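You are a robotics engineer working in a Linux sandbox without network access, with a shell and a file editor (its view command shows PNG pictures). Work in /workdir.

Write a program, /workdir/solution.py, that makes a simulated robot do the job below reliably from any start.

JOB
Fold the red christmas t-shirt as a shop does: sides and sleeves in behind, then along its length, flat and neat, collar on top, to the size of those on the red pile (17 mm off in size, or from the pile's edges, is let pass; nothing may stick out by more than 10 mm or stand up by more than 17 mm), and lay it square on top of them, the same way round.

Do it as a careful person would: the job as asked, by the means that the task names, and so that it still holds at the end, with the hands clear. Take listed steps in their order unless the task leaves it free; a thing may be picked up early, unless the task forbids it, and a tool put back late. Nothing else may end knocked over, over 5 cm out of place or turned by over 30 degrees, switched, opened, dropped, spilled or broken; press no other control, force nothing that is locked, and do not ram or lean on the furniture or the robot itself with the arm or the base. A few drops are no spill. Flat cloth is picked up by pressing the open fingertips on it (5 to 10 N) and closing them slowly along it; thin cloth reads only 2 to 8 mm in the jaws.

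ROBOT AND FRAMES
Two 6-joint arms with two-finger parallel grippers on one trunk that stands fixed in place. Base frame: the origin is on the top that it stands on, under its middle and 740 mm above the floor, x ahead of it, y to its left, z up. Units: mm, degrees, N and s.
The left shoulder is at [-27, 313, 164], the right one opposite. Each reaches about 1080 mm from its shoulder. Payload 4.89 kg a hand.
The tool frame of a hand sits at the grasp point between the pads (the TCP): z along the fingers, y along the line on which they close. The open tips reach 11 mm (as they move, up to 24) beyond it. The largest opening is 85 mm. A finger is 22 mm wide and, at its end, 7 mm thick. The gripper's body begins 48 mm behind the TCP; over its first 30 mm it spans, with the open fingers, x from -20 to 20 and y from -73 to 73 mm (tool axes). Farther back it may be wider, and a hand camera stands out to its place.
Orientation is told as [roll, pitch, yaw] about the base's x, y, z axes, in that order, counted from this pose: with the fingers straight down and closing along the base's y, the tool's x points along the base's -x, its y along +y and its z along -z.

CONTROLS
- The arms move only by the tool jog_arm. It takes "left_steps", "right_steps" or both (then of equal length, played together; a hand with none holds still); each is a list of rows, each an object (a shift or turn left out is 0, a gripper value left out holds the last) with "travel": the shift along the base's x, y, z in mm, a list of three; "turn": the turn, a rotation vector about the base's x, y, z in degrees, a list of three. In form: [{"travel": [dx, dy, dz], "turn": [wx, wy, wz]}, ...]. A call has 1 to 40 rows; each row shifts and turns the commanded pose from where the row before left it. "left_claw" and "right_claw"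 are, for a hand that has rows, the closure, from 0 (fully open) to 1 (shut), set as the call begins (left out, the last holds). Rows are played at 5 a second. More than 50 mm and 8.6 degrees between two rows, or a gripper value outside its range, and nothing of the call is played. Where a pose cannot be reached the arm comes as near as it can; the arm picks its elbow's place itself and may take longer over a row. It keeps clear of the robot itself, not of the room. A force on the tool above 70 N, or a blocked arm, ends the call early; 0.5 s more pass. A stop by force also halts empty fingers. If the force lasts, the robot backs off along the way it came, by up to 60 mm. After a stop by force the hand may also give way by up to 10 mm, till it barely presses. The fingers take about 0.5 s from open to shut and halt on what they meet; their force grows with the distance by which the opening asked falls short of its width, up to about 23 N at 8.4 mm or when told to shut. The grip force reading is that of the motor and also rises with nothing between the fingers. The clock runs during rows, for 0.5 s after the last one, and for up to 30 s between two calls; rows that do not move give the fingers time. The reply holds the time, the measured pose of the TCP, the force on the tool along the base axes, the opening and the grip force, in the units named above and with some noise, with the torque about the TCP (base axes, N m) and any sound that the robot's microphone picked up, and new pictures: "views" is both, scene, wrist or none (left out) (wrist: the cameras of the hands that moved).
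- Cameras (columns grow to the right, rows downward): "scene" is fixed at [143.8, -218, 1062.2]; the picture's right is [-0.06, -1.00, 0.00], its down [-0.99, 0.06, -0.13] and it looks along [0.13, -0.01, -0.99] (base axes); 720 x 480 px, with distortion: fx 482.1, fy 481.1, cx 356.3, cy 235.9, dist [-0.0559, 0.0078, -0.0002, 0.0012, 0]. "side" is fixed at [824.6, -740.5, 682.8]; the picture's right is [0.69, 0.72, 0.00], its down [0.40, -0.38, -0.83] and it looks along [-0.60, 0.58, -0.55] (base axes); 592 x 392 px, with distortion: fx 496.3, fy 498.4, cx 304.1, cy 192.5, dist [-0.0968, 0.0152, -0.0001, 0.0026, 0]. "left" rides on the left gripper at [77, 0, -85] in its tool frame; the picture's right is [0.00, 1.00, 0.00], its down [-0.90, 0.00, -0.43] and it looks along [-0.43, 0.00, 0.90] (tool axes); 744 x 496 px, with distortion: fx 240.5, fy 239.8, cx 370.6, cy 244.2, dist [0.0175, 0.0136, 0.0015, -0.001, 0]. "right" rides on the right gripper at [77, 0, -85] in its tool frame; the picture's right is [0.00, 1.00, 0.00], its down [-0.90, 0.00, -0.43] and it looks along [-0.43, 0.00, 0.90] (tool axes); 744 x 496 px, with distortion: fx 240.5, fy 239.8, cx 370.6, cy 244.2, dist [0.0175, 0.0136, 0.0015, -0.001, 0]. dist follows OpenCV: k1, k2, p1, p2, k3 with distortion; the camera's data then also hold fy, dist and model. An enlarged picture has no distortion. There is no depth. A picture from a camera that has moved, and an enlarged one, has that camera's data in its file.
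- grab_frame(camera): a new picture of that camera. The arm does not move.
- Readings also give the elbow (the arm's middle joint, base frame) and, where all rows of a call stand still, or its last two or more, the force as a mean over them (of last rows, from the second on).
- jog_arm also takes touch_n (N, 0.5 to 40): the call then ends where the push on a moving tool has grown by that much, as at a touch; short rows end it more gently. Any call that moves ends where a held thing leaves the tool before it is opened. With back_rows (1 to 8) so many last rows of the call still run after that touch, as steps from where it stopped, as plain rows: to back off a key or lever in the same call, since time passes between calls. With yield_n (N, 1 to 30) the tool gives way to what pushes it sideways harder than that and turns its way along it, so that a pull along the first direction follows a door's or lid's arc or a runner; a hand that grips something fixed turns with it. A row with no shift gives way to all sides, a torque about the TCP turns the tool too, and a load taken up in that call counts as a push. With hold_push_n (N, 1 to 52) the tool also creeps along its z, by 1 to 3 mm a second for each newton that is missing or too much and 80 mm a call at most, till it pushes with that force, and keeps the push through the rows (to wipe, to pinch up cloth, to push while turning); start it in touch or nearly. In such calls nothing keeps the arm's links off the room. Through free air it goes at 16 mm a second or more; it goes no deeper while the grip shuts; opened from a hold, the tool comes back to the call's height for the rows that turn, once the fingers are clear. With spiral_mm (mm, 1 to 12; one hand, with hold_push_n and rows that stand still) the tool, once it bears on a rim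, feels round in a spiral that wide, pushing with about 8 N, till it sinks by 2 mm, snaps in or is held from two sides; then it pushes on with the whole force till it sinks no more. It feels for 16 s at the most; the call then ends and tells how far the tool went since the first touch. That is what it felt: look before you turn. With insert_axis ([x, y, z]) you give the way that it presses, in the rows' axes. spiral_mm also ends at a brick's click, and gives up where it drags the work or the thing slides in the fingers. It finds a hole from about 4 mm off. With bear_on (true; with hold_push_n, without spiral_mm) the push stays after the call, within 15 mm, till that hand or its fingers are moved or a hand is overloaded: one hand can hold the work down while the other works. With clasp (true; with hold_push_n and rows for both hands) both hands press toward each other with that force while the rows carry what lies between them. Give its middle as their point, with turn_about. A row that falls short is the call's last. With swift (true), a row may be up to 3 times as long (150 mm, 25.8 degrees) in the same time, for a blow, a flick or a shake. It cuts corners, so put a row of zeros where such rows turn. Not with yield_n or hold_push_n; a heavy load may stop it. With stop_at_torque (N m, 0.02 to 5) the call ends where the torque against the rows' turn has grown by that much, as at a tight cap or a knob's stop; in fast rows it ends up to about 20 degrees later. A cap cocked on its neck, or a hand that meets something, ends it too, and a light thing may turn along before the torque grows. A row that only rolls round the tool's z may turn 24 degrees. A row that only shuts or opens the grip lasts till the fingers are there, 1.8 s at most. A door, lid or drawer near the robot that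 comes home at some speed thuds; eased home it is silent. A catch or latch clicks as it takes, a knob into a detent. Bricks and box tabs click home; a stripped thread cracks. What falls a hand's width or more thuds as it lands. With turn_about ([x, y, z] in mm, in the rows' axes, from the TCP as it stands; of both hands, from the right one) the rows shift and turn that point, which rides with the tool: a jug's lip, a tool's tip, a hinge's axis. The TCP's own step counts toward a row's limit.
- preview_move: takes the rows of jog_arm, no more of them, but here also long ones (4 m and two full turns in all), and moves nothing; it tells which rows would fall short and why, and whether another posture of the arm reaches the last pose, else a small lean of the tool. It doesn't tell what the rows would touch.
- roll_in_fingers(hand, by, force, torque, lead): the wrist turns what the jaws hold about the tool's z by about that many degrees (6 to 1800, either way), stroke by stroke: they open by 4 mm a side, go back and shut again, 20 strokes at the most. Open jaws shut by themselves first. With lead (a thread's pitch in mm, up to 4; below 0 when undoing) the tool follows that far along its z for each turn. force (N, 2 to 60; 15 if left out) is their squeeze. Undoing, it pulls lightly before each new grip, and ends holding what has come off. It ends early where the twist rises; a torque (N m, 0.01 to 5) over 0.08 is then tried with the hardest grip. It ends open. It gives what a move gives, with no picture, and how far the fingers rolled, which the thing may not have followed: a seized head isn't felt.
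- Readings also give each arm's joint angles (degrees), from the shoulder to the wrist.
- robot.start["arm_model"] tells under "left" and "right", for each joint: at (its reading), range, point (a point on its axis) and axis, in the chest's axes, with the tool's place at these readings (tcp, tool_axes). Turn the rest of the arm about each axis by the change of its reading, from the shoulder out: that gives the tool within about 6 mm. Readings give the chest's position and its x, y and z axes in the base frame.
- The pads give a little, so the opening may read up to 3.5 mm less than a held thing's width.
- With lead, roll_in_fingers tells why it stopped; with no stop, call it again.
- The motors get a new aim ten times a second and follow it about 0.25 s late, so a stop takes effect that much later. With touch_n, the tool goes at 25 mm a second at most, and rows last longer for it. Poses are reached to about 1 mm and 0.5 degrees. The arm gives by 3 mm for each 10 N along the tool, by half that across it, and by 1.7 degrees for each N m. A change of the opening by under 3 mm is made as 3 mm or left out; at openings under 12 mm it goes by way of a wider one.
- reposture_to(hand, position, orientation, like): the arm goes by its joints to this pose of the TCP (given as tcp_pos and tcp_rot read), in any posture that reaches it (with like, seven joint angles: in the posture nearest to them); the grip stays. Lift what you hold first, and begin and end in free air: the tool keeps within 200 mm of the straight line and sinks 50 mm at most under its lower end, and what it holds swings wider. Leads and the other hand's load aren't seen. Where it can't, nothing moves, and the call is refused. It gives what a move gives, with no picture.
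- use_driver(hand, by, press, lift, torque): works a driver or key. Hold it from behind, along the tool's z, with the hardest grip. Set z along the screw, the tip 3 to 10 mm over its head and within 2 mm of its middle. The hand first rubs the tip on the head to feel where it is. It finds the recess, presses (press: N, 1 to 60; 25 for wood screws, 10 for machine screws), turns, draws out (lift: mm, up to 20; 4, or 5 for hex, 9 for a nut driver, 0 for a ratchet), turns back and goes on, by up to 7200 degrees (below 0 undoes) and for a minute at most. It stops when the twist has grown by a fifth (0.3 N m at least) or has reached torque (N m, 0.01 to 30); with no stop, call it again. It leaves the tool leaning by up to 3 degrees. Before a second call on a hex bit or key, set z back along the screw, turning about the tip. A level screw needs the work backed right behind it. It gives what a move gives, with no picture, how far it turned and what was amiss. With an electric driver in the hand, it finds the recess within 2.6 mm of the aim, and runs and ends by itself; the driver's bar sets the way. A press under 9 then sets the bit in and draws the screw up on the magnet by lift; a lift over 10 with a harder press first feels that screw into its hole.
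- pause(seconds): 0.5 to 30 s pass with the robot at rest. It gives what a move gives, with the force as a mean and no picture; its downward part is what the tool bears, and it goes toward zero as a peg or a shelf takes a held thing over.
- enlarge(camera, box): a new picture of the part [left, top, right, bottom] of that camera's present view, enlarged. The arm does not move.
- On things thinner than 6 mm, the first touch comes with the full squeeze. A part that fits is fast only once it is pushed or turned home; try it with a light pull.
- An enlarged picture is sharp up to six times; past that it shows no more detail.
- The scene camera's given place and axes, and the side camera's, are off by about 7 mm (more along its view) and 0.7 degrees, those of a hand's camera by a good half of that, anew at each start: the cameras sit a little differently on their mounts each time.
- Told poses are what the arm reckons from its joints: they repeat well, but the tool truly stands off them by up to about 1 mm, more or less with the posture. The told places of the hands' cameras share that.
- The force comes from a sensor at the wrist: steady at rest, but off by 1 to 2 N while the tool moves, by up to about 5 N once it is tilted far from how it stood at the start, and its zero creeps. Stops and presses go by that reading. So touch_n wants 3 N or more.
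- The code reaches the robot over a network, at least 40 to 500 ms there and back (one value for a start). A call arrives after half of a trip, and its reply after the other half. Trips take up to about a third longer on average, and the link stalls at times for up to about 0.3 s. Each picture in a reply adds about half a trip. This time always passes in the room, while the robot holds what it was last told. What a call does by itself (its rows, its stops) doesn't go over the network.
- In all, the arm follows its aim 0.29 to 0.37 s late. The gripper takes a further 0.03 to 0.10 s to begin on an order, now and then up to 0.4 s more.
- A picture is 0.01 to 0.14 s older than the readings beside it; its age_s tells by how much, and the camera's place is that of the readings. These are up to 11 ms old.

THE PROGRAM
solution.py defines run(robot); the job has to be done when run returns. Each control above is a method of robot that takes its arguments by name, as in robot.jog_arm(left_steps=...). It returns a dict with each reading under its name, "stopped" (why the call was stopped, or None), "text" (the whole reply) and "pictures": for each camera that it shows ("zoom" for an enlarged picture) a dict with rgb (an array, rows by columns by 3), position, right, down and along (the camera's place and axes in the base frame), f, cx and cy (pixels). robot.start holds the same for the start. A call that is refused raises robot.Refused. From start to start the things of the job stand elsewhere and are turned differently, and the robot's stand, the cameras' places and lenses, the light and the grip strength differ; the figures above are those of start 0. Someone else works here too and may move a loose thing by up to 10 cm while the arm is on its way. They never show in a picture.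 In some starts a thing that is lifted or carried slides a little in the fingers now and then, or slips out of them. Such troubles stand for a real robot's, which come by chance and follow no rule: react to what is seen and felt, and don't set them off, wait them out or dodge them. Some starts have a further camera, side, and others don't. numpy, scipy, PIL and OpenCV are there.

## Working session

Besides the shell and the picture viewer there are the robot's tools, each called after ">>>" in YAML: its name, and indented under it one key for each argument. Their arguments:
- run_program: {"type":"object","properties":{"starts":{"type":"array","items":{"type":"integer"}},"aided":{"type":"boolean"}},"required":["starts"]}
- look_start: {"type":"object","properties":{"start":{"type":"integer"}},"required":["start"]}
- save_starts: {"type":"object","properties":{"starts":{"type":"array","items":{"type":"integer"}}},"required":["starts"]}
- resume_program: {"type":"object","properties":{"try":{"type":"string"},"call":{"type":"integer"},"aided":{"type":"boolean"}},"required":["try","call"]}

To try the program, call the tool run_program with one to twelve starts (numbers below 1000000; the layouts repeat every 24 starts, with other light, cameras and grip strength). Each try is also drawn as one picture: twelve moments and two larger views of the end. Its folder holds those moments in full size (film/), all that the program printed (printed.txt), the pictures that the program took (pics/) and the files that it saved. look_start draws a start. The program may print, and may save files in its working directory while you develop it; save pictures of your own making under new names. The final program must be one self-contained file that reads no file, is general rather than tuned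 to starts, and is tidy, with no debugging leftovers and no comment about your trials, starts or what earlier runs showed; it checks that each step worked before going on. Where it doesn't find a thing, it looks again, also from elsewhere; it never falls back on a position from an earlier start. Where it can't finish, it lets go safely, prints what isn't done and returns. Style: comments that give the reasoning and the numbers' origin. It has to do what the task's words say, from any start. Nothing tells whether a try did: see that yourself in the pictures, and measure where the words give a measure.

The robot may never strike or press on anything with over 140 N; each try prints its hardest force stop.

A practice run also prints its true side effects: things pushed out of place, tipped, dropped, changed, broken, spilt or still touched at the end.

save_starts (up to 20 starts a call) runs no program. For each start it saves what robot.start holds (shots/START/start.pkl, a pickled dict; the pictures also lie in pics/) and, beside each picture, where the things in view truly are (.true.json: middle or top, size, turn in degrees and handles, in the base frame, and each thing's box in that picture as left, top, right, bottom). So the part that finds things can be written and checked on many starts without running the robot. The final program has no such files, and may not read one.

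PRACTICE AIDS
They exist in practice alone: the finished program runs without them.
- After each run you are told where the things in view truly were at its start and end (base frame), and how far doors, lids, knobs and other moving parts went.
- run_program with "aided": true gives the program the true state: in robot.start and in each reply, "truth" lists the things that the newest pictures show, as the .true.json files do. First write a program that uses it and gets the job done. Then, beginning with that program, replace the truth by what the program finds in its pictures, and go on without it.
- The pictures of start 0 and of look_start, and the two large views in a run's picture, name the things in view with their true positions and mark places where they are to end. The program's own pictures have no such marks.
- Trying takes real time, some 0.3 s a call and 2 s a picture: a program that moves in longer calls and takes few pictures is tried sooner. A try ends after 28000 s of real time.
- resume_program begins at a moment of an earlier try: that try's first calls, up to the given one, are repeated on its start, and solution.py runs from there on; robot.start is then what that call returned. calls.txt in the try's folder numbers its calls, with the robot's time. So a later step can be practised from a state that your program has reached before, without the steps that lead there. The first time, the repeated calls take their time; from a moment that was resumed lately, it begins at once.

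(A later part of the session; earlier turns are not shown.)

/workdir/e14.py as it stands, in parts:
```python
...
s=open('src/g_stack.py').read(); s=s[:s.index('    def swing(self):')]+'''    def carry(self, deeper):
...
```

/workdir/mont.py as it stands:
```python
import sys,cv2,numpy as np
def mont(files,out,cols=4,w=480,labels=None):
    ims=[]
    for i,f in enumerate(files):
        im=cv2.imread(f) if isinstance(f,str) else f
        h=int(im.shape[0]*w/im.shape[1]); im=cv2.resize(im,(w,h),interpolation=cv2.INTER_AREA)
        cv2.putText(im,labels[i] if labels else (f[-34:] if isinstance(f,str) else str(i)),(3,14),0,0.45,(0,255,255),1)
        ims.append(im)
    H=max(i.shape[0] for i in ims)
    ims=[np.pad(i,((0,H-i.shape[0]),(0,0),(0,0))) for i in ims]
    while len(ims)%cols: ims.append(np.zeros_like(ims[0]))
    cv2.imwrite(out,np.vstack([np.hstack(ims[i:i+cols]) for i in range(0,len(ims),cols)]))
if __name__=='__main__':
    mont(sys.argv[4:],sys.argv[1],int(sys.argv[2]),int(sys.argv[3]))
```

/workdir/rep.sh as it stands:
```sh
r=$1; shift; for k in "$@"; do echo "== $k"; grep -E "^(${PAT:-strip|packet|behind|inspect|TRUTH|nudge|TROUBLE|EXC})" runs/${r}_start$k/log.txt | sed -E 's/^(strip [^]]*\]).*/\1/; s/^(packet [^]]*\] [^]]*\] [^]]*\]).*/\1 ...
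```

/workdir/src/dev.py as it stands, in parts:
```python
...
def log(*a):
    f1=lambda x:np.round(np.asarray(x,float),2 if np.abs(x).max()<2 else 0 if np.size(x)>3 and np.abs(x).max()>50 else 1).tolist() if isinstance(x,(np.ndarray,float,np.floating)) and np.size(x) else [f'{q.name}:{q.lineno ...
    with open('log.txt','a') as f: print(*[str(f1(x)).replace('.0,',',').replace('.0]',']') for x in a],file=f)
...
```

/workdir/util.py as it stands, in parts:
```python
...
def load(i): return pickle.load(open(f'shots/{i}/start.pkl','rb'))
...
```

```bash
cd /workdir; PAT="strip|packet|aside|drag|inspect|TRUTH|TROUBLE|EXC|RESULT|first|PAT" sh rep.sh 034 185 188 190 191 178 189 | cut -c1-130
```

```text
== 185
first [88.5, 98.2] [7, 9]
strip [183, 440.9]
packet [191.3, 229.3] [-94, 95.2] 1.0 [-94.9, 85.9]
aside -5.4 -10.0
inspect [15.2, 10.5, 19.1, 12.3] [[24.7, -56.1]] 5.1 -10.5 [1, -74.3, 12.1]
TRUTH corners [[-53, -110], [109, -79], [81, 129], [-108, 70]] thick 40.0 neck [5.7, 107.9]
drag [12, -72] [-27.4, 0] -3.1
inspect [15, 7.3, 9.1, 5] [[4.4, -58.7]] 1.03 -7.3 [-1, 61.9, 8]
TRUTH corners [[-59, -115], [99, -85], [85, 124], [-108, 71]] thick 32.0 neck [5.4, 103.9]
drag [-12, 55] [20.8, 0] -2.2
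inspect [5.9, 5.5, 13.7, 0.4] [[10.7, -58]] -0.26 -5.5 [1, -25.8, 6.7]
TRUTH corners [[-60, -112], [100, -89], [96, 120], [-99, 76]] thick 32.0 neck [20.5, 104.1]
drag [12, -25.8] [-18.8, 0] -1.64
inspect [5.8, 5.6, 14, 0.3] [[2.7, -56.4]] 0.01 -5.6 [1, -22, 7]
TRUTH corners [[-60, -113], [99, -86], [96, 119], [-99, 76]] thick 34.0 neck [15.3, 101.3]
drag [12, -22] [-19.2, 0] -1.68
inspect [6, 5.3, 13.8, 0.1] [[-4.5, -54.4]] -0.19 -5.3 [1, -24.6, 6.8]
TRUTH corners [[-60, -113], [99, -82], [96, 119], [-99, 76]] thick 35.0 neck [10.2, 99.6]
drag [12, -24.6] [-18.9, 0] -1.6
inspect [6.7, 5.7, 12.7, -0.7] [[-12.1, -53.2]] -1.34 -5.7 [1, -19.6, 5.7]
TRUTH corners [[-68, -108], [96, -78], [96, 119], [-99, 76]] thick 40.0 neck [7.1, 97.8]
drag [12, -19.6] [-17, 0] -1.7
inspect [7.2, 5.6, 12.7, -0.2] [[-17.2, -53.6]] -1.33 -5.6 [1, -19.1, 5.7]
TRUTH corners [[-69, -109], [93, -74], [96, 119], [-100, 76]] thick 43.0 neck [5.1, 96.9]
drag [0, 94.4] [0, 4] 0.0
TRUTH corners [[-69, -108], [93, -75], [96, 118], [-99, 76]] thick 43.0 neck [5.2, 98.9]
drag [0, -85] [0, 0] 0.0
drag [0, -82] [0, 0] 0.0
inspect [7, 5.6, 12.2, -1] [[-7.8, -55.5]] -1.79 -5.6 [1, -26, 5.2]
TRUTH corners [[-70, -109], [95, -80], [96, 118], [-90, 88]] thick 36.0 neck [5.2, 98.9]
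RESULT -1.79
drag [-58, -85] [0, 0] 0.0
PAT cornerL
TRUTH corners [[-70, -109], [95, -80], [96, 118], [-91, 88]] thick 36.0 neck [5.2, 98.9]
drag [58, -85] [0, 0] 0.0
PAT cornerR
TRUTH corners [[-70, -110], [96, -81], [96, 118], [-91, 88]] thick 36.0 neck [5.1, 97.9]
drag [0, -92] [0, 0] 0.0
PAT fold
TRUTH corners [[-69, -111], [96, -82], [96, 118], [-91, 86]] thick 35.0 neck [5.1, 97.9]
drag [0, -25] [0, 0] 0.0
drag [0, 35] [0, 0] 0.0
PAT body
TRUTH corners [[-69, -111], [97, -82], [96, 118], [-100, 75]] thick 34.0 neck [5.1, 97.9]
drag [0, 92.5] [0, 0] 0.0
PAT collar
TRUTH corners [[-69, -108], [96, -79], [95, 121], [-100, 78]] thick 34.0 neck [5.3, 100.9]
drag [-62, 74.5] [0, 0] 0.0
drag [62, 74.5] [0, 0] 0.0
PAT shoulders
TRUTH corners [[-69, -108], [96, -79], [95, 120], [-92, 89]] thick 33.0 neck [5.4, 102.9]
inspect [7.3, 2.6, 12.4, 0.8] [[-4.9, -53.8]] -1.57 -2.6 [1, -19.4, 5.4]
TRUTH corners [[-69, -108], [96, -79], [95, 120], [-92, 89]] thick 33.0 neck [5.4, 102.9]
== 188
first [89.2, 105.1] [7, 9]
strip [185.3, 443.7]
packet [190, 232.4] [-93.7, 94.1] 0.97 [-91.4, 89.9]
aside -4.3 5.8
inspect [8.3, 24.1, 3.4, -2.1] [[1.3, -102]] 33.0 -9.5 [-1, -15, 1.3]
TRUTH corners [[-94, -123], [89, -107], [83, 64], [-93, 73]] thick 44.0 neck [17.9, 63.7]
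drag [-14.2, 3] [0, 45] 0.0
inspect [17.3, 9.4, 5.8, -2.2] [[-5.9, -74.6]] 5.6 -1.63 [-1, -104.1, 10.3]
TRUTH corners [[-103, -106], [79, -103], [87, 67], [-94, 82]] thick 43.0 neck [23.9, 89.2]
drag [-12, -72] [24.4, 0] -0.49
inspect [5.5, 12.6, 13.1, -2.1] [[12.6, -76.1]] 7.1 -6.0 [1, 10.9, 6.1]
TRUTH corners [[-87, -110], [89, -106], [88, 75], [-94, 79]] thick 35.0 neck [29, 88.4]
drag [12, 10.9] [-17.8, 0] -1.79
inspect [5.5, 13.3, 9.2, -2] [[5.6, -75.8]] 6.8 -6.9 [1, -45.7, 2.2]
TRUTH corners [[-89, -113], [89, -105], [83, 76], [-95, 79]] thick 36.0 neck [22.7, 88.6]
drag [-10.3, 29.2] [0, 26.6] 0.0
inspect [66, -6, 171, 282] [[1, -53], [72, 94]] 267.6 0.0 [1, 149.7, 129.7]
TRUTH corners [[85, -14], [141, 109], [-14, 175], [-91, 44]] thick 285.0 neck [40.8, 173.5]
drag [12, 55] [-28, 0] 0.0
inspect [51, -6, 169, 290] [[1.1, -52.9]] 275.7 0.0 [1, 174, 120.2]
TRUTH corners [[-92, 55], [84, -2], [135, 91], [-41, 169]] thick 298.0 neck [51.6, 153.6]
drag [12, 55] [-28, 0] 0.0
inspect [53, -6, 212, 262] [[2, -52], [31, 106]] 248.3 0.0 [1, 173.7, 163.8]
TRUTH corners [[-94, 47], [83, -6], [129, 108], [-42, 171]] thick 289.0 neck [68, 148.7]
drag [0, 253.9] [0, 4] 0.0
TRUTH corners [[167, -74], [430, -109], [433, -30], [146, 22]] thick 248.0 neck [383, -3.2]
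drag [0, -85] [0, 0] 0.0
drag [0, -82] [0, 0] 0.0
inspect [-3, -6, 63, -2] [[2, -52], [75, 105]] 48.8 0.0 [1, -29.8, 55.8]
TRUTH corners [[131, -68], [158, -38], [71, 172], [-35, 159]] thick 290.0 neck [79.5, 165.8]
drag [12, -29.8] [-28, 0] 0.0
inspect [32, -6, 182, 229] [[2, -53], [68, 126]] 214.7 0.0 [1, 149.6, 155.5]
TRUTH corners [[120, -65], [152, -33], [39, 160], [-46, 140]] thick 289.0 neck [76.7, 143.4]
drag [12, 55] [-28, 0] 0.0
inspect [30, -6, 176, 228] [[1, -53], [63, 130]] 213.7 0.0 [1, 163.5, 146.4]
TRUTH corners [[114, -62], [156, 106], [14, 172], [-49, 131]] thick 290.0 neck [71.7, 147.4]
drag [12, 55] [-28, 0] 0.0
inspect [30, -6, 175, 225] [[1, -53], [64, 139]] 210.5 0.0 [1, 145.6, 149.8]
TRUTH corners [[109, -60], [157, 105], [24, 174], [-49, 122]] thick 289.0 neck [72.5, 140.7]
drag [0, 287.3] [0, 4] 0.0
TRUTH corners [[115, -50], [159, 135], [-5, 311], [-97, 212]] thick 66.0 neck [9, 250]
drag [0, -85] [0, 0] 0.0
drag [0, -82] [0, 0] 0.0
inspect [35, -7, 182, 221] [[1, -52], [66, 126]] 206.6 0.0 [1, 136.7, 153.5]
TRUTH corners [[116, -60], [152, -23], [18, 169], [-48, 112]] thick 289.0 neck [76.1, 144.7]
RESULT 206.6
drag [-58, -85] [0, 0] 0.0
PAT cornerL
TRUTH corners [[236, -143], [488, -184], [483, -81], [264, 29]] thick 254.0 neck [446.8, -64.7]
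drag [58, -85] [0, 0] 0.0
PAT cornerR
TRUTH corners [[246, -176], [299, -85], [185, 32], [24, -85]] thick 75.0 neck [141.9, -54.5]
drag [0, -92] [0, 0] 0.0
PAT fold
TRUTH corners [[152, -167], [235, -98], [145, 44], [-47, -80]] thick 84.0 neck [73.5, -58.6]
drag [0, -25] [0, 0] 0.0
drag [0, 35] [0, 0] 0.0
PAT body
TRUTH corners [[141, -161], [210, -98], [-10, 57], [-55, 23]] thick 64.0 neck [59.7, 9]
drag [0, 274.1] [0, 0] 0.0
PAT collar
TRUTH corners [[100, -55], [183, 42], [-1, 296], [-33, 279]] thick 60.0 neck [44, 239.1]
drag [-62, 256.1] [0, 0] 0.0
drag [62, 256.1] [0, 0] 0.0
PAT shoulders
TRUTH corners [[132, -9], [182, 70], [63, 294], [-62, 192]] thick 60.0 neck [26.7, 270]
inspect [22, -6, 186, 223] [[-4, -51.7]] 209.0 0.0 [1, 168.5, 164.4]
TRUTH corners [[122, -19], [162, 40], [-3, 179], [-35, 84]] thick 292.0 neck [70.7, 147]
== 190
first [88.2, 91] [7, 9]
strip [190.2, 442.3]
packet [188.3, 229.1] [-93.6, 93.8] 1.0 [-96.1, 94]
aside -3.6 -10.0
inspect [11.4, 13.7, 5.6, -1.2] [[-7.3, -87.6]] 18.6 -13.7 [-1, -31.7, 4.4]
TRUTH corners [[84, -107], [63, 97], [-94, 92], [-95, -114]] thick 39.0 neck [1.4, 75.9]
drag [-20.6, 17.4] [0, 40.2] 0.0
inspect [13.4, 1.3, 7.1, -1.3] [[-9.2, -67.6]] 3.3 -1.26 [-1, -34.1, 6.4]
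TRUTH corners [[80, -105], [92, 79], [-99, 97], [-98, -102]] thick 33.0 neck [2, 85.4]
drag [-12, -34.1] [18.3, 0] -0.38
inspect [8.9, 3.5, 12.4, -0.6] [[-1.1, -67.9]] 1.34 -3.5 [1, 22.1, 3.4]
TRUTH corners [[85, -105], [95, 81], [-98, 96], [-90, -104]] thick 31.0 neck [5.6, 87.4]
drag [-5.3, 37.1] [0, 15.1] 0.0
inspect [9.2, -0.4, 12.6, -0.9] [[-1.8, -59.4]] 0.44 0.0 [1, 32.5, 3.5]
TRUTH corners [[84, -104], [92, 89], [-98, 96], [-91, -97]] thick 30.0 neck [5.9, 93.7]
drag [0, 88.6] [0, 4] 0.0
TRUTH corners [[84, -104], [92, 89], [-98, 96], [-92, -97]] thick 30.0 neck [7.6, 95.2]
drag [0, -85] [0, 0] 0.0
drag [0, -82] [0, 0] 0.0
inspect [9.3, 1.9, 12.3, -1.4] [[-2.4, -60.9]] -1.69 -1.93 [1, 22.3, 3.1]
TRUTH corners [[83, -105], [91, 88], [-98, 96], [-90, -102]] thick 30.0 neck [7.9, 94.2]
RESULT -1.69
drag [-58, -85] [0, 0] 0.0
PAT cornerL
TRUTH corners [[83, -105], [96, 84], [-98, 97], [-89, -102]] thick 30.0 neck [7.9, 94.2]
drag [58, -85] [0, 0] 0.0
PAT cornerR
TRUTH corners [[83, -103], [97, 84], [-98, 97], [-89, -102]] thick 30.0 neck [7.9, 94.2]
drag [0, -92] [0, 0] 0.0
PAT fold
TRUTH corners [[84, -104], [97, 83], [-98, 97], [-88, -103]] thick 29.0 neck [7.9, 94.2]
drag [0, -25] [0, 0] 0.0
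drag [0, 35] [0, 0] 0.0
PAT body
TRUTH corners [[84, -104], [96, 83], [-98, 97], [-88, -103]] thick 29.0 neck [7.9, 94.2]
drag [0, 87.1] [0, 0] 0.0
PAT collar
TRUTH corners [[84, -104], [96, 83], [-98, 97], [-88, -103]] thick 29.0 neck [7.9, 94.2]
drag [-62, 69.1] [0, 0] 0.0
drag [62, 69.1] [0, 0] 0.0
PAT shoulders
TRUTH corners [[84, -104], [96, 83], [-98, 97], [-88, -103]] thick 28.0 neck [8.8, 94.5]
inspect [9.6, 2.4, 12.8, -1] [[-3.2, -62.8]] -1.24 -2.4 [1, 20.6, 3.2]
TRUTH corners [[84, -104], [96, 83], [-98, 97], [-88, -103]] thick 28.0 neck [8.8, 94.5]
== 191
first [75.6, 98.7] [7, 9]
TROUBLE a side of the shirt does not lie flat ['attempt:2
TROUBLE the fingers did not catch the cloth ['lay_by_hem:
TROUBLE the fingers did not catch the cloth ['lay_by_hem:
TROUBLE the fingers did not catch the cloth ['lay_by_hem:
first [88.5, 96] [7, 9]
== 178
TROUBLE the fingers did not catch the cloth ['lay_by_hem:
first [97.8, 89.1] [7, 9]
strip [187.2, 426.9]
packet [186.5, 233.9] [-91.4, 90.5] 1.0 [-91.7, 92.9]
packet [186.8, 233.8] [-91.9, 91.9] 1.0 [-91.2, 93.5]
aside -6.7 -10.0
inspect [-0.5, 25.9, 15.3, 0] [[10.7, -79.8]] 11.9 -3.6 [1, -64.5, 8.3]
TRUTH corners [[-74, -128], [95, -104], [85, 74], [-83, 64]] thick 54.0 neck [3.3, 76.9]
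drag [-5.5, 25.2] [0, 31.2] 0.0
inspect [-0.4, 21.9, 15.6, -0] [[11.5, -67.1]] 7.9 -4.8 [1, -8.4, 8.6]
TRUTH corners [[-73, -127], [95, -102], [85, 87], [-84, 75]] thick 49.0 neck [2.5, 88.5]
drag [12, -8.4] [-21.8, 0] -1.43
inspect [8.4, 22.5, 15, -0.6] [[2.4, -66.1]] 8.5 -6.9 [1, -5, 6.6]
TRUTH corners [[-73, -128], [93, -99], [79, 87], [-90, 74]] thick 49.0 neck [-6.1, 85]
drag [12, -5] [-18.5, 0] -2.1
inspect [11.7, 23.1, 15, -0.7] [[-0.7, -66.6]] 9.1 -8.1 [1, -70.1, 8]
TRUTH corners [[-73, -128], [92, -99], [74, 86], [-94, 73]] thick 48.0 neck [-10.6, 82.8]
drag [12, -70.1] [-20.9, 0] -2.4
inspect [15.6, 22.5, 8.3, 0.1] [[-10.7, -67.6]] 8.5 -6.0 [-1, 18.5, 7.4]
TRUTH corners [[-80, -124], [83, -102], [75, 81], [-95, 73]] thick 41.0 neck [-10.6, 82.8]
drag [-12, 18.5] [19.8, 0] -1.81
inspect [2.5, 21.8, 9, -0.6] [[-2.6, -69.3]] 7.8 -2.9 [1, -2.5, 2]
TRUTH corners [[-79, -125], [79, -112], [89, 78], [-82, 79]] thick 38.0 neck [4.2, 85.4]
drag [-4.4, 35.7] [0, 19.1] 0.0
inspect [1.1, 17.9, 10.3, 0] [[-1.4, -59.6]] 3.9 -1.88 [1, -2.3, 3.3]
TRUTH corners [[-81, -124], [82, -105], [93, 77], [-83, 85]] thick 40.0 neck [4.7, 93]
drag [0, 88.4] [0, 4] 0.0
TRUTH corners [[-81, -124], [82, -105], [87, 84], [-84, 87]] thick 40.0 neck [3.4, 94.8]
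drag [0, -85] [0, 0] 0.0
drag [0, -82] [0, 0] 0.0
inspect [1.8, 18.5, 10.3, -0.7] [[0.4, -60.3]] 4.5 -2.0 [1, -8.5, 3.3]
TRUTH corners [[-81, -124], [79, -112], [87, 84], [-83, 85]] thick 35.0 neck [2.9, 93.9]
drag [-3, 44.7] [0, 18.4] 0.0
inspect [1, 17.8, 10.9, 0.1] [[0.6, -57.5]] 3.8 -1.29 [1, -9.5, 3.9]
TRUTH corners [[-81, -124], [79, -111], [88, 84], [-84, 88]] thick 36.0 neck [3.9, 95.7]
drag [-1.9, 47.5] [0, 17.6] 0.0
inspect [1, 16.6, 10.9, 0.6] [[1, -54.6]] 2.6 -1.96 [1, -10.8, 3.9]
TRUTH corners [[-81, -124], [85, -104], [88, 85], [-84, 90]] thick 36.0 neck [3.9, 97.9]
drag [-2.9, 50.4] [0, 17] 0.0
inspect [1, 15.7, 10.7, 4.7] [[1.5, -48.7]] 1.69 -3.8 [1, -14.7, 3.7]
TRUTH corners [[-82, -121], [86, -103], [59, 117], [-83, 96]] thick 39.0 neck [4.4, 103.3]
drag [0, 99.3] [0, 4] 0.0
TRUTH corners [[-82, -121], [86, -103], [59, 117], [-84, 97]] thick 39.0 neck [4.8, 104.2]
drag [0, -85] [0, 0] 0.0
drag [0, -82] [0, 0] 0.0
inspect [1.6, 15.5, 10.9, 5.1] [[1.8, -50.1]] 1.51 -3.1 [1, -7.9, 3.9]
TRUTH corners [[-82, -122], [86, -103], [60, 116], [-83, 96]] thick 36.0 neck [4.4, 103.3]
RESULT 1.51
drag [-58, -85] [0, 0] 0.0
PAT cornerL
TRUTH corners [[-81, -122], [86, -103], [91, 87], [-84, 95]] thick 36.0 neck [3.9, 102.4]
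drag [58, -85] [0, 0] 0.0
PAT cornerR
TRUTH corners [[-81, -122], [86, -103], [91, 87], [-84, 95]] thick 36.0 neck [3.9, 102.4]
drag [0, -92] [0, 0] 0.0
PAT fold
TRUTH corners [[-81, -122], [86, -104], [91, 87], [-84, 95]] thick 35.0 neck [3.5, 101.5]
drag [0, -25] [0, 0] 0.0
drag [0, 35] [0, 0] 0.0
PAT body
TRUTH corners [[-81, -122], [86, -104], [91, 88], [-84, 95]] thick 35.0 neck [4.3, 101]
drag [0, 97.9] [0, 0] 0.0
PAT collar
TRUTH corners [[-82, -123], [86, -104], [91, 88], [-84, 95]] thick 35.0 neck [3.9, 100.1]
drag [-62, 79.9] [0, 0] 0.0
== 189
first [97.7, 91.1] [7, 9]
strip [188.3, 444.8]
packet [189, 228] [-92.9, 94.5] 0.95 [-93.1, 91.8]
aside -0.36 18.8
inspect [4, 17, 9.4, -6.5] [[6.9, -82.3]] 13.3 -5.4 [1, -102.4, 2.4]
TRUTH corners [[-87, -117], [95, -113], [77, 90], [-94, 76]] thick 38.0 neck [3.6, 69.8]
drag [-8.1, 22.7] [0, 34.1] 0.0
inspect [5, 9.1, 11, 1.1] [[7.6, -60.2]] -3.0 -5.4 [1, -93.1, 4]
TRUTH corners [[-87, -113], [94, -107], [91, 83], [-96, 78]] thick 31.0 neck [7.4, 92.5]
drag [12, -72] [-14.4, 0] -1.62
inspect [5, 8.7, 4.1, -0.1] [[0, -61.8]] -5.3 -1.58 [-1, 75.4, -2]
TRUTH corners [[-89, -114], [86, -112], [83, 90], [-97, 78]] thick 30.0 neck [7, 90.5]
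drag [-2.4, 43.2] [0, 10.5] 0.0
inspect [5.1, 5.5, 4.1, 3.7] [[0.6, -54.3]] -5.5 -0.96 [-1, 74.9, -1.9]
TRUTH corners [[-89, -112], [86, -110], [84, 89], [-97, 79]] thick 30.0 neck [7, 95.6]
drag [0, 93.7] [0, 4] 0.0
TRUTH corners [[-89, -111], [86, -109], [85, 90], [-97, 79]] thick 29.0 neck [7.2, 96.6]
drag [0, -85] [0, 0] 0.0
drag [0, -82] [0, 0] 0.0
inspect [5.1, 7.9, 3.8, 4.9] [[1.5, -56.1]] -6.1 -1.92 [-1, 74.5, -1.9]
TRUTH corners [[-88, -113], [86, -111], [84, 91], [-97, 79]] thick 29.0 neck [7, 95.6]
RESULT -6.1
drag [-58, -85] [0, 0] 0.0
PAT cornerL
TRUTH corners [[-89, -115], [86, -111], [84, 91], [-97, 79]] thick 29.0 neck [5.8, 94.9]
drag [58, -85] [0, 0] 0.0
PAT cornerR
TRUTH corners [[-89, -115], [85, -114], [84, 91], [-97, 79]] thick 29.0 neck [6.8, 94.6]
drag [0, -92] [0, 0] 0.0
PAT fold
TRUTH corners [[-86, -117], [88, -112], [89, 86], [-98, 76]] thick 29.0 neck [5.2, 94.8]
drag [0, -25] [0, 0] 0.0
drag [0, 35] [0, 0] 0.0
PAT body
TRUTH corners [[-86, -117], [88, -112], [89, 86], [-98, 76]] thick 27.0 neck [5.2, 94.8]
drag [0, 91.9] [0, 0] 0.0
PAT collar
TRUTH corners [[-86, -118], [88, -112], [89, 86], [-98, 76]] thick 27.0 neck [5, 93.8]
drag [-62, 73.9] [0, 0] 0.0
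drag [62, 73.9] [0, 0] 0.0
PAT shoulders
TRUTH corners [[-86, -118], [88, -113], [83, 92], [-99, 76]] thick 27.0 neck [6, 93.6]
inspect [4.9, 10.3, 4.3, 3.4] [[2.3, -58.8]] -3.7 -3.2 [-1, 72.3, -2.1]
TRUTH corners [[-86, -118], [88, -113], [83, 92], [-99, 76]] thick 27.0 neck [6, 93.6]
```

```bash
cd /workdir; grep -n -A32 "^drag \[-3.9, 42\]" runs/034_start168/log.txt | cut -c1-210; echo; grep -n -A28 "^drag \[-10.3, 29.2\]" runs/034_start188/log.txt | cut -c1-210; ls runs/034_start168 runs/034_start188
```

```text
438:drag [-3.9, 42] [0, 11.9] 0.0
439-choice 0.44 [1]
440-   drag/press 562.2 | [349,618,259,0,4,9] F[0,2,-1] 85.2/0 | [94,196,83,26,-4,-2] F[0,0,0] 85.2/0
441-    T [[64, 164, 55], [58, 215, 53], [79, 273, 56], [134, 232, 51]] [47, 174, 51] 0.25 79.0
442-   drag/press 563.6 | [349,618,259,0,4,9] F[0,2,-1] 85.2/0 | [94,196,53,26,-4,-2] F[0,0,0] 85.2/0
443-    T [[64, 164, 55], [58, 215, 53], [79, 273, 56], [134, 232, 51]] [47, 174, 51] 0.25 79.0
444-   drag/press 564.9 | [349,618,259,0,4,9] F[0,1,0] 85.2/0 | [94,196,52,26,-4,-2] F[0,0,0] 85.2/0
445-    T [[64, 164, 55], [58, 215, 53], [79, 273, 56], [134, 232, 51]] [47, 174, 51] 0.25 79.0
446-   drag/press 566.1 | [349,618,259,0,4,9] F[-1,2,-1] 85.2/0 | [94,196,49,26,-4,-2] F[0,0,0] 85.2/0
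447-    T [[64, 164, 55], [58, 215, 53], [79, 273, 56], [134, 232, 51]] [47, 174, 51] 0.25 79.0
448-   drag/press 567.3 | [349,618,259,0,4,9] F[-1,2,-1] 85.2/0 | [94,196,46,26,-4,-2] F[0,0,0] 85.2/0
449-    T [[64, 164, 55], [58, 215, 53], [79, 273, 56], [134, 232, 51]] [47, 174, 51] 0.25 79.0
450-   drag/press 568.5 | [349,618,259,0,4,9] F[-1,2,-1] 85.2/0 | [94,196,43,26,-4,-2] F[0,0,0] 85.2/0
451-    T [[64, 164, 55], [58, 215, 53], [79, 273, 56], [134, 232, 51]] [47, 174, 51] 0.25 79.0
452-   drag/press 569.8 | [349,618,259,0,4,9] F[-1,2,0] 85.2/0 | [94,196,40,26,-4,-2] F[0,0,0] 85.2/0
453-    T [[64, 164, 55], [58, 215, 52], [79, 273, 56], [134, 232, 50]] [47, 173, 52] 0.25 79.0
454-   drag/press 571.0 | [349,618,259,0,4,9] F[-1,2,0] 85.2/0 | [94,196,37,26,-4,-2] F[0,0,2] 85.2/0
455-    T [[65, 164, 55], [58, 216, 51], [79, 272, 56], [134, 232, 50]] [47, 173, 52] 0.25 79.0
456-   drag/press 572.2 | [349,618,259,0,4,9] F[-1,2,-1] 85.2/0 | [94,196,36,26,-4,-2] F[0,0,3] 85.2/0
457-    T [[65, 164, 55], [58, 216, 51], [79, 272, 56], [134, 231, 50]] [48, 173, 52] 0.25 79.0
458-   nudge/drag 573.9 | [349,618,259,0,4,9] F[0,2,-1] 85.2/0 | [83,191,36,26,-5,-3] F[2,1,2] 85.2/0
459-    T [[64, 164, 55], [56, 215, 50], [77, 273, 56], [132, 230, 51]] [42, 168, 51] 0.25 81.0
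460-   nudge/drag 575.7 | [349,618,259,0,4,9] F[-1,2,-1] 85.2/0 | [83,191,86,26,-5,-3] F[0,0,-1] 85.2/0
461-    T [[64, 164, 55], [58, 213, 55], [76, 273, 57], [132, 230, 51]] [41, 168, 52] 0.25 110.0
462-   __init__/look 581.9 | [264,213,300,0,19,-1] F[-1,1,0] 85.2/0 | [343,-568,260,26,8,5] F[0,0,-1] 85.2/0
463-    T [[323, -418, 16], [396, -370, 5], [313, -475, 108], [297, -581, 8]] [259, -534, 216] 0.19 286.0
464-inspect [-0.3, -1.2, -5.7, -6.7] [[-2.6, -57.3]] 1.22 0.0 [-1, 67.5, -7.3]
465-snap 31 final top 286.0
466-TRUTH corners [[-642, -5], [-606, 51], [-777, 224], [-845, 107]] thick 244.0 neck [-736.9, 211.4] pile err [-2.1, -2.2] 0.05
467-drag [0, 90.7] [0, 4] 0.0
468-choice 0.13 [1]
469-   drag/press 589.8 | [355,598,260,0,5,6] F[0,1,0] 85.2/0 | [48,178,82,26,1,0] F[0,0,0] 85.2/0
470-    T [[166, 3, 5], [194, 79, 5], [101, 86, 3], [90, -26, 11]] [1, 166, 40] 0.29 106.0

328:drag [-10.3, 29.2] [0, 26.6] 0.0
329-choice 0.1 [1]
330-   drag/press 380.0 | [340,567,260,0,0,0] F[0,0,0] 30.0/0 | [289,-204,80,21,1,1] F[0,0,0] 85.1/0
331-    T [[322, -163, 46], [341, -244, 49], [302, -276, 51], [283, -176, 51]] [355, -215, 43] 0.26 78.0
332-   drag/press 381.3 | [340,567,260,0,0,0] F[0,0,0] 30.3/0 | [289,-204,50,21,1,1] F[0,0,0] 85.1/0
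333-    T [[322, -163, 46], [341, -244, 49], [302, -276, 51], [283, -176, 51]] [355, -215, 43] 0.26 78.0
334-   drag/press 382.3 | [340,567,260,0,0,0] F[0,0,0] 30.0/0 | [289,-204,49,21,1,1] F[0,0,0] 85.1/0
335-    T [[322, -163, 46], [341, -244, 49], [302, -276, 51], [283, -176, 51]] [355, -215, 43] 0.26 78.0
336-   drag/press 383.4 | [340,567,260,0,0,0] F[0,0,1] 30.0/0 | [289,-204,46,21,1,1] F[0,0,0] 85.1/0
337-    T [[322, -163, 46], [341, -244, 49], [302, -276, 51], [283, -176, 51]] [355, -215, 43] 0.26 78.0
338-   drag/press 384.5 | [340,567,260,0,0,0] F[0,0,0] 30.3/0 | [289,-204,43,21,1,1] F[0,0,0] 85.1/0
339-    T [[322, -163, 46], [341, -244, 49], [302, -276, 51], [283, -176, 51]] [355, -215, 43] 0.26 78.0
340-   drag/press 385.5 | [340,567,260,0,0,0] F[0,0,0] 30.3/0 | [289,-204,40,21,1,1] F[0,-1,1] 85.1/0
341-    T [[322, -162, 46], [341, -244, 50], [302, -275, 51], [283, -175, 49]] [355, -214, 43] 0.26 78.0
342-   drag/press 386.6 | [340,567,260,0,0,0] F[0,0,0] 30.0/0 | [289,-204,37,21,1,1] F[-1,-1,4] 85.1/0
343-    T [[322, -162, 46], [341, -244, 50], [302, -275, 50], [283, -175, 48]] [355, -214, 43] 0.26 78.0
344-   nudge/drag 388.0 | [340,567,260,0,0,0] F[0,0,0] 30.3/0 | [314,-194,37,21,0,0] F[-3,-2,4] 85.1/0
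345-    T [[334, -159, 46], [346, -243, 49], [306, -273, 51], [295, -170, 49]] [371, -210, 43] 0.27 81.0
346-   nudge/drag 389.4 | [340,567,260,0,0,0] F[0,0,1] 30.0/0 | [314,-194,87,21,0,0] F[0,0,-1] 84.7/0
347-    T [[334, -159, 47], [346, -242, 49], [307, -272, 51], [296, -170, 51]] [363, -194, 43] 0.26 111.0
348-   __init__/look 392.1 | [340,567,260,0,0,0] F[0,0,1] 30.0/0 | [381,-224,300,0,15,0] F[0,0,-1] 84.7/0
349-    T [[337, -156, 46], [348, -247, 50], [397, -314, 111], [376, -144, 177]] [440, -204, 256] 0.2 327.0
350-inspect [66, -6, 171, 282] [[1, -53], [72, 94]] 267.6 0.0 [1, 149.7, 129.7]
351-snap 24 final top 327.0
352-TRUTH corners [[85, -14], [141, 109], [-14, 175], [-91, 44]] thick 285.0 neck [40.8, 173.5] pile err [0.16, 1.86] 0.59
353-drag [12, 55] [-28, 0] 0.0
354-choice 0.1 [1]
355-   drag/press 395.4 | [340,567,260,0,0,0] F[0,0,1] 30.3/0 | [322,-215,80,21,0,0] F[0,-2,1] 85.1/0
356-    T [[336, -155, 45], [348, -245, 46], [410, -316, 4], [379, -134, 53]] [389, -200, 79] 0.2 113.0
runs/034_start168:
calls.txt
film
film.png
log.txt
pics
printed.txt
s01_pile.png
s02_shirt.png
s03_tail.png
s04_shirt.png
s05_tail.png
s06_shirt.png
s07_shirt.png
s08_shirt.png
s09_half.png
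s10_half.png
s11_half.png
s12_strip.png
s13_zstrip.png
s14_arc.png
s15_pile.png
s16_packet.png
s17_zpacket.png
s18_zheld.png
s19_final.png
s21_final.png
s23_final.png
s25_final.png
s27_final.png
s29_final.png
s31_final.png
s33_final.png
s35_zfinal.png
s36_final.png
s38_zafter.png
solution.py
table.pkl
w20_final.pkl
w22_final.pkl
w24_final.pkl
w26_final.pkl
w28_final.pkl
w30_final.pkl
w32_final.pkl
w34_final.pkl
w37_final.pkl

runs/034_start188:
calls.txt
film
film.png
log.txt
pics
printed.txt
s01_pile.png
s02_shirt.png
s03_tail.png
s04_shirt.png
s05_shirt.png
s06_shirt.png
s07_half.png
s08_half.png
s09_strip.png
s10_zstrip.png
s11_arc.png
s12_pile.png
s13_packet.png
s14_zpacket.png
s15_zheld.png
s16_final.png
s18_final.png
s20_final.png
s22_final.png
s24_final.png
s26_final.png
s28_final.png
s30_final.png
s32_final.png
s34_final.png
s36_final.png
s38_final.png
s40_zfinal.png
s41_final.png
s43_zafter.png
solution.py
table.pkl
w17_final.pkl
w19_final.pkl
w21_final.pkl
w23_final.pkl
w25_final.pkl
w27_final.pkl
w29_final.pkl
w31_final.pkl
w33_final.pkl
w35_final.pkl
w37_final.pkl
w39_final.pkl
w42_final.pkl
```

View /workdir/runs/034_start188/film.png

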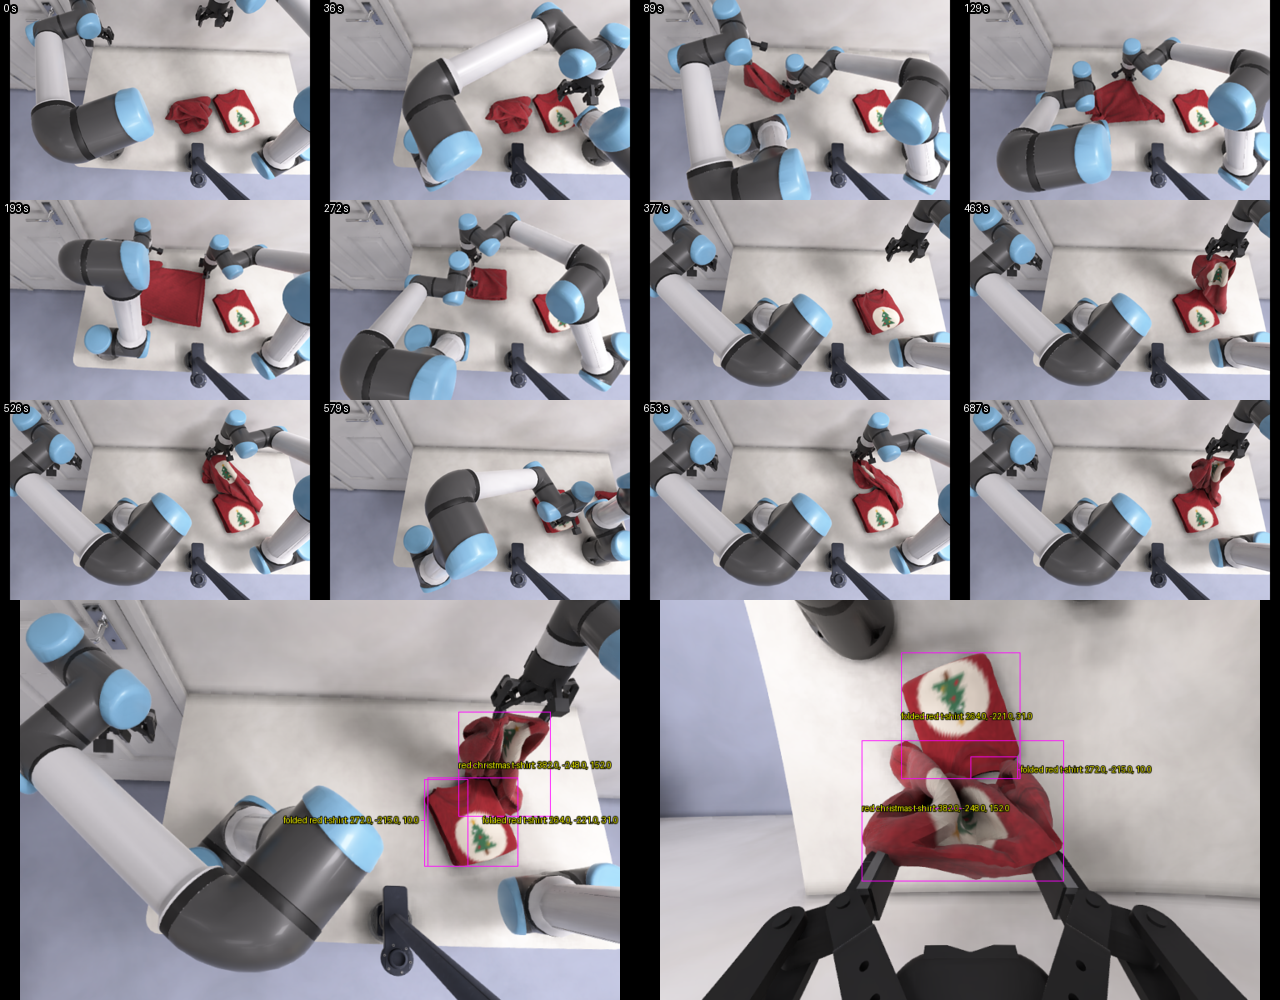

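```bash
cd /workdir; python3 - <<'EOF'
import pickle,cv2,numpy as np
ims=[]
for d,fs in (('034_start188',['w23_final.pkl','w25_final.pkl','w27_final.pkl']),('034_start168',['w30_final.pkl','w32_final.pkl','w34_final.pkl'])):
    row=[]
    for f in fs:
        p=pickle.load(open(f'runs/{d}/{f}','rb'))[0]
        row.append(cv2.resize(p['rgb'][60:460,130:610,::-1],None,fx=1.05,fy=1.05))
    ims.append(np.hstack(row))
cv2.imwrite('v/m.png',np.vstack(ims))
EOF
ls runs/034_start168/pics | tail -5; ls runs/034_start168/film
```

```text
528_left.png
529_scene.json
529_scene.png
530_zoom.json
530_zoom.png
00_0s.png
01_48s.png
02_85s.png
03_145s.png
04_198s.png
05_316s.png
06_421s.png
07_528s.png
08_583s.png
09_667s.png
10_740s.png
11_793s.png
```

View /workdir/v/m.png

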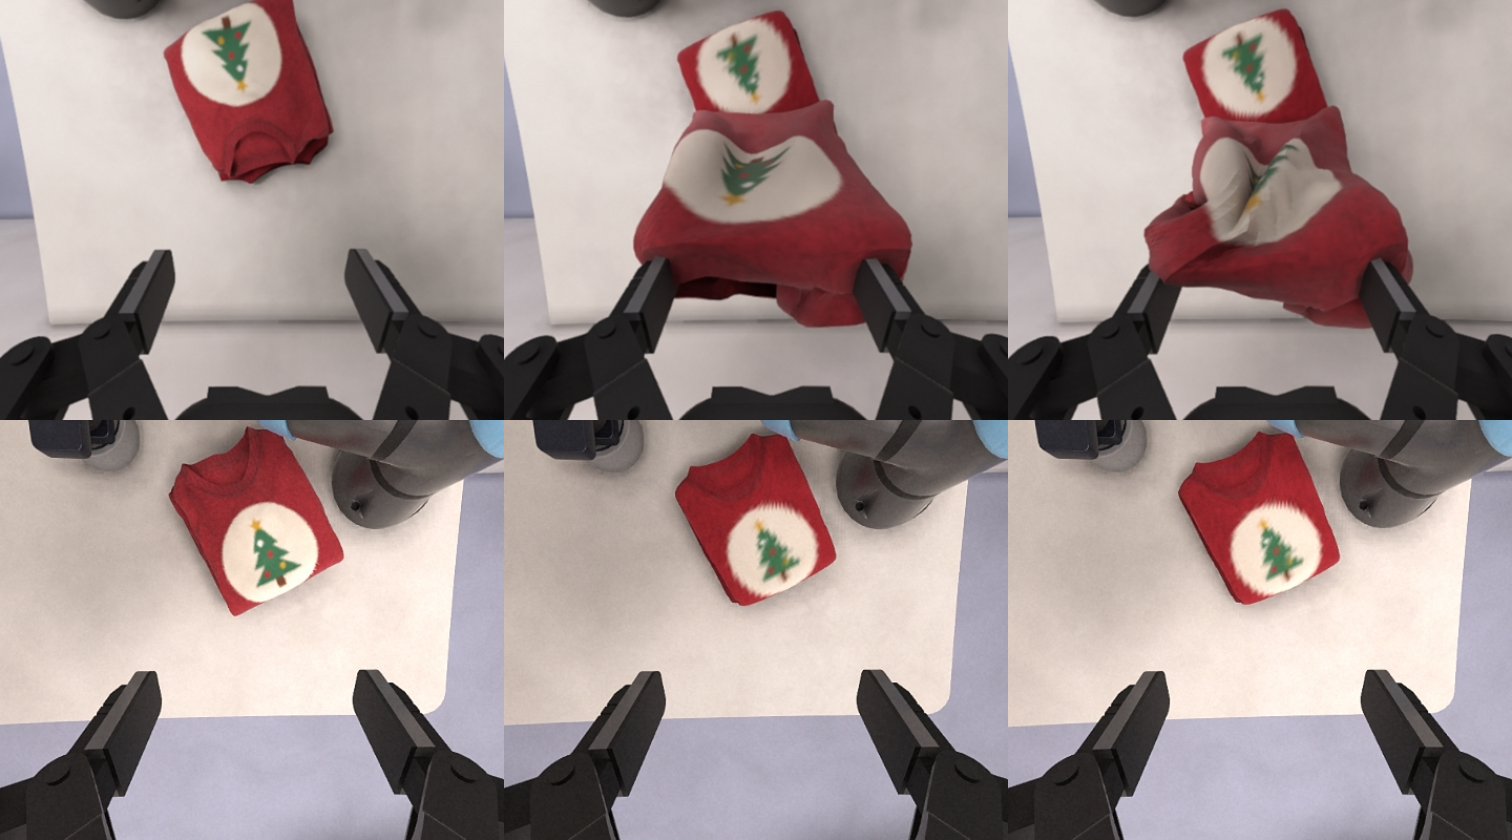

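View /workdir/runs/034_start168/film.png

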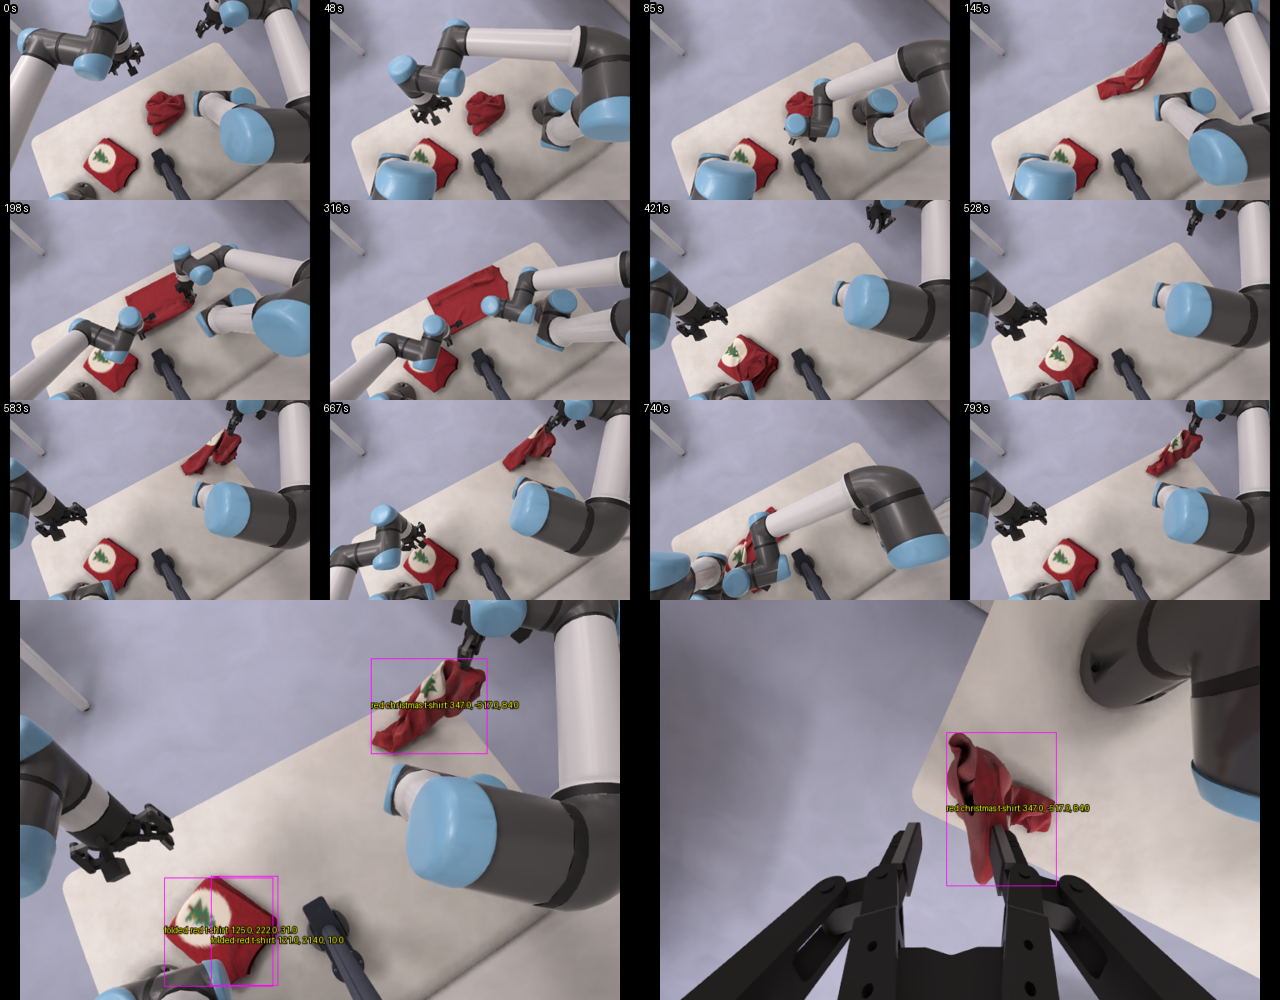

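```bash
cd /workdir; cat > t41.py <<'EOF'
import glob,re
rows=[]
for f in sorted(glob.glob('runs/0[23]*_start*/log.txt')):
    L=open(f).read().split('\n')
    for i,l in enumerate(L):
        if l.startswith('drag '):
            j=i+1; ds=[]
            while j<len(L) and not L[j].startswith(('drag ','inspect','TRUTH','PAT')): 
                if 'nudge/drag' in L[j] and j+1<len(L) and L[j+1].strip().startswith('T '): ds.append((L[j],float(L[j+1].split()[-1])))
                j+=1
            if len(ds)==2: rows.append((f.split('/')[1],l,ds))
import collections
print(len(rows),len({r[0] for r in rows}))
c=collections.Counter(); done=set()
for r,l,ds in rows:
    if r in done: continue
    v=[float(x) for x in re.findall(r'-?\d+\.?\d*',l)]
    kind='pat' if abs(v[2])+abs(v[3])<5 else 'fwd' if v[3]>0 and abs(v[2])<1 else 'back' if abs(v[2])<1 else 'side'
    c[r[:3],kind]+=1
    if ds[1][1]>ds[0][1]+12: print(r,l,ds[0][1],ds[1][1],ds[0][0][-95:]); 
    if ds[1][1]>105 and ds[1][1]>ds[0][1]+12: done.add(r)
print(sorted(c.items()))
EOF
python3 t41.py; python3 sheet.py 034 v/m.png 300 5 _final,zfinal 184 181 185 178 173 >/dev/null; cat sheet.py
```

```text
359 40
034_start168 drag [-3.9, 42] [0, 11.9] 0.0 81.0 110.0  nudge/drag 573.9 | [349,618,259,0,4,9] F[0,2,-1] 85.2/0 | [83,191,36,26,-5,-3] F[2,1,2] 85.2/0
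034_start188 drag [-10.3, 29.2] [0, 26.6] 0.0 81.0 111.0 nudge/drag 388.0 | [340,567,260,0,0,0] F[0,0,0] 30.3/0 | [314,-194,37,21,0,0] F[-3,-2,4] 85.1/0
[(('030', 'fwd'), 15), (('030', 'pat'), 25), (('030', 'side'), 3), (('031', 'fwd'), 15), (('031', 'pat'), 18), (('031', 'side'), 13), (('032', 'fwd'), 38), (('032', 'pat'), 42), (('032', 'side'), 13), (('034', 'fwd'), 33), (('034', 'pat'), 97), (('034', 'side'), 18)]
"""python3 sheet.py run out width cols start[:a-b]... -> one row of snaps per start"""
import sys,glob,cv2,numpy as np
from mont import mont
run,out,w,cols=sys.argv[1],sys.argv[2],int(sys.argv[3]),int(sys.argv[4]); pat=sys.argv[5].split(','); ims=[];L=[]
for k in sys.argv[6:]:
    fs=[f for f in sorted(glob.glob(f'runs/{run}_start{k}/s[0-9]*.png')) if any(p in f.split('/')[-1] for p in pat)]
    for f in fs:
        im=cv2.imread(f); h=max(im.shape[:2]); ims.append(np.pad(im,((0,h-im.shape[0]),(0,h-im.shape[1]),(0,0)))); L.append(f"{k} {f.split('/')[-1][1:-4]}")
mont(ims,out,cols,w,L)
```

```bash
cd /workdir; python3 - <<'EOF'
import glob,cv2,numpy as np
from mont import mont
ims=[];L=[]
for k in (184,181,185,178,173):
    fs=sorted(glob.glob(f'runs/034_start{k}/s[0-9]*.png'))
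    fin=[f for f in fs if f.endswith('_final.png')]
    z=[f for f in fs if 'zheld' in f]+[f for f in fs if 'zfinal' in f or 'zafter' in f][-1:]
    pk=[f for f in fs if f.endswith('_packet.png')][-1:]
    sel=pk+[fin[0],fin[-1]]+z
    for f in sel+[None]*(5-len(sel)):
        im=cv2.imread(f) if f else np.zeros((9,9,3),np.uint8); h=max(im.shape[:2]); ims.append(np.pad(im,((0,h-im.shape[0]),(0,h-im.shape[1]),(0,0)))); L.append(f"{k} {f.split('/')[-1][1:-4]}" if f else '')
mont(ims,'v/m.png',5,330,L)
EOF
```

```text
(no output)
```

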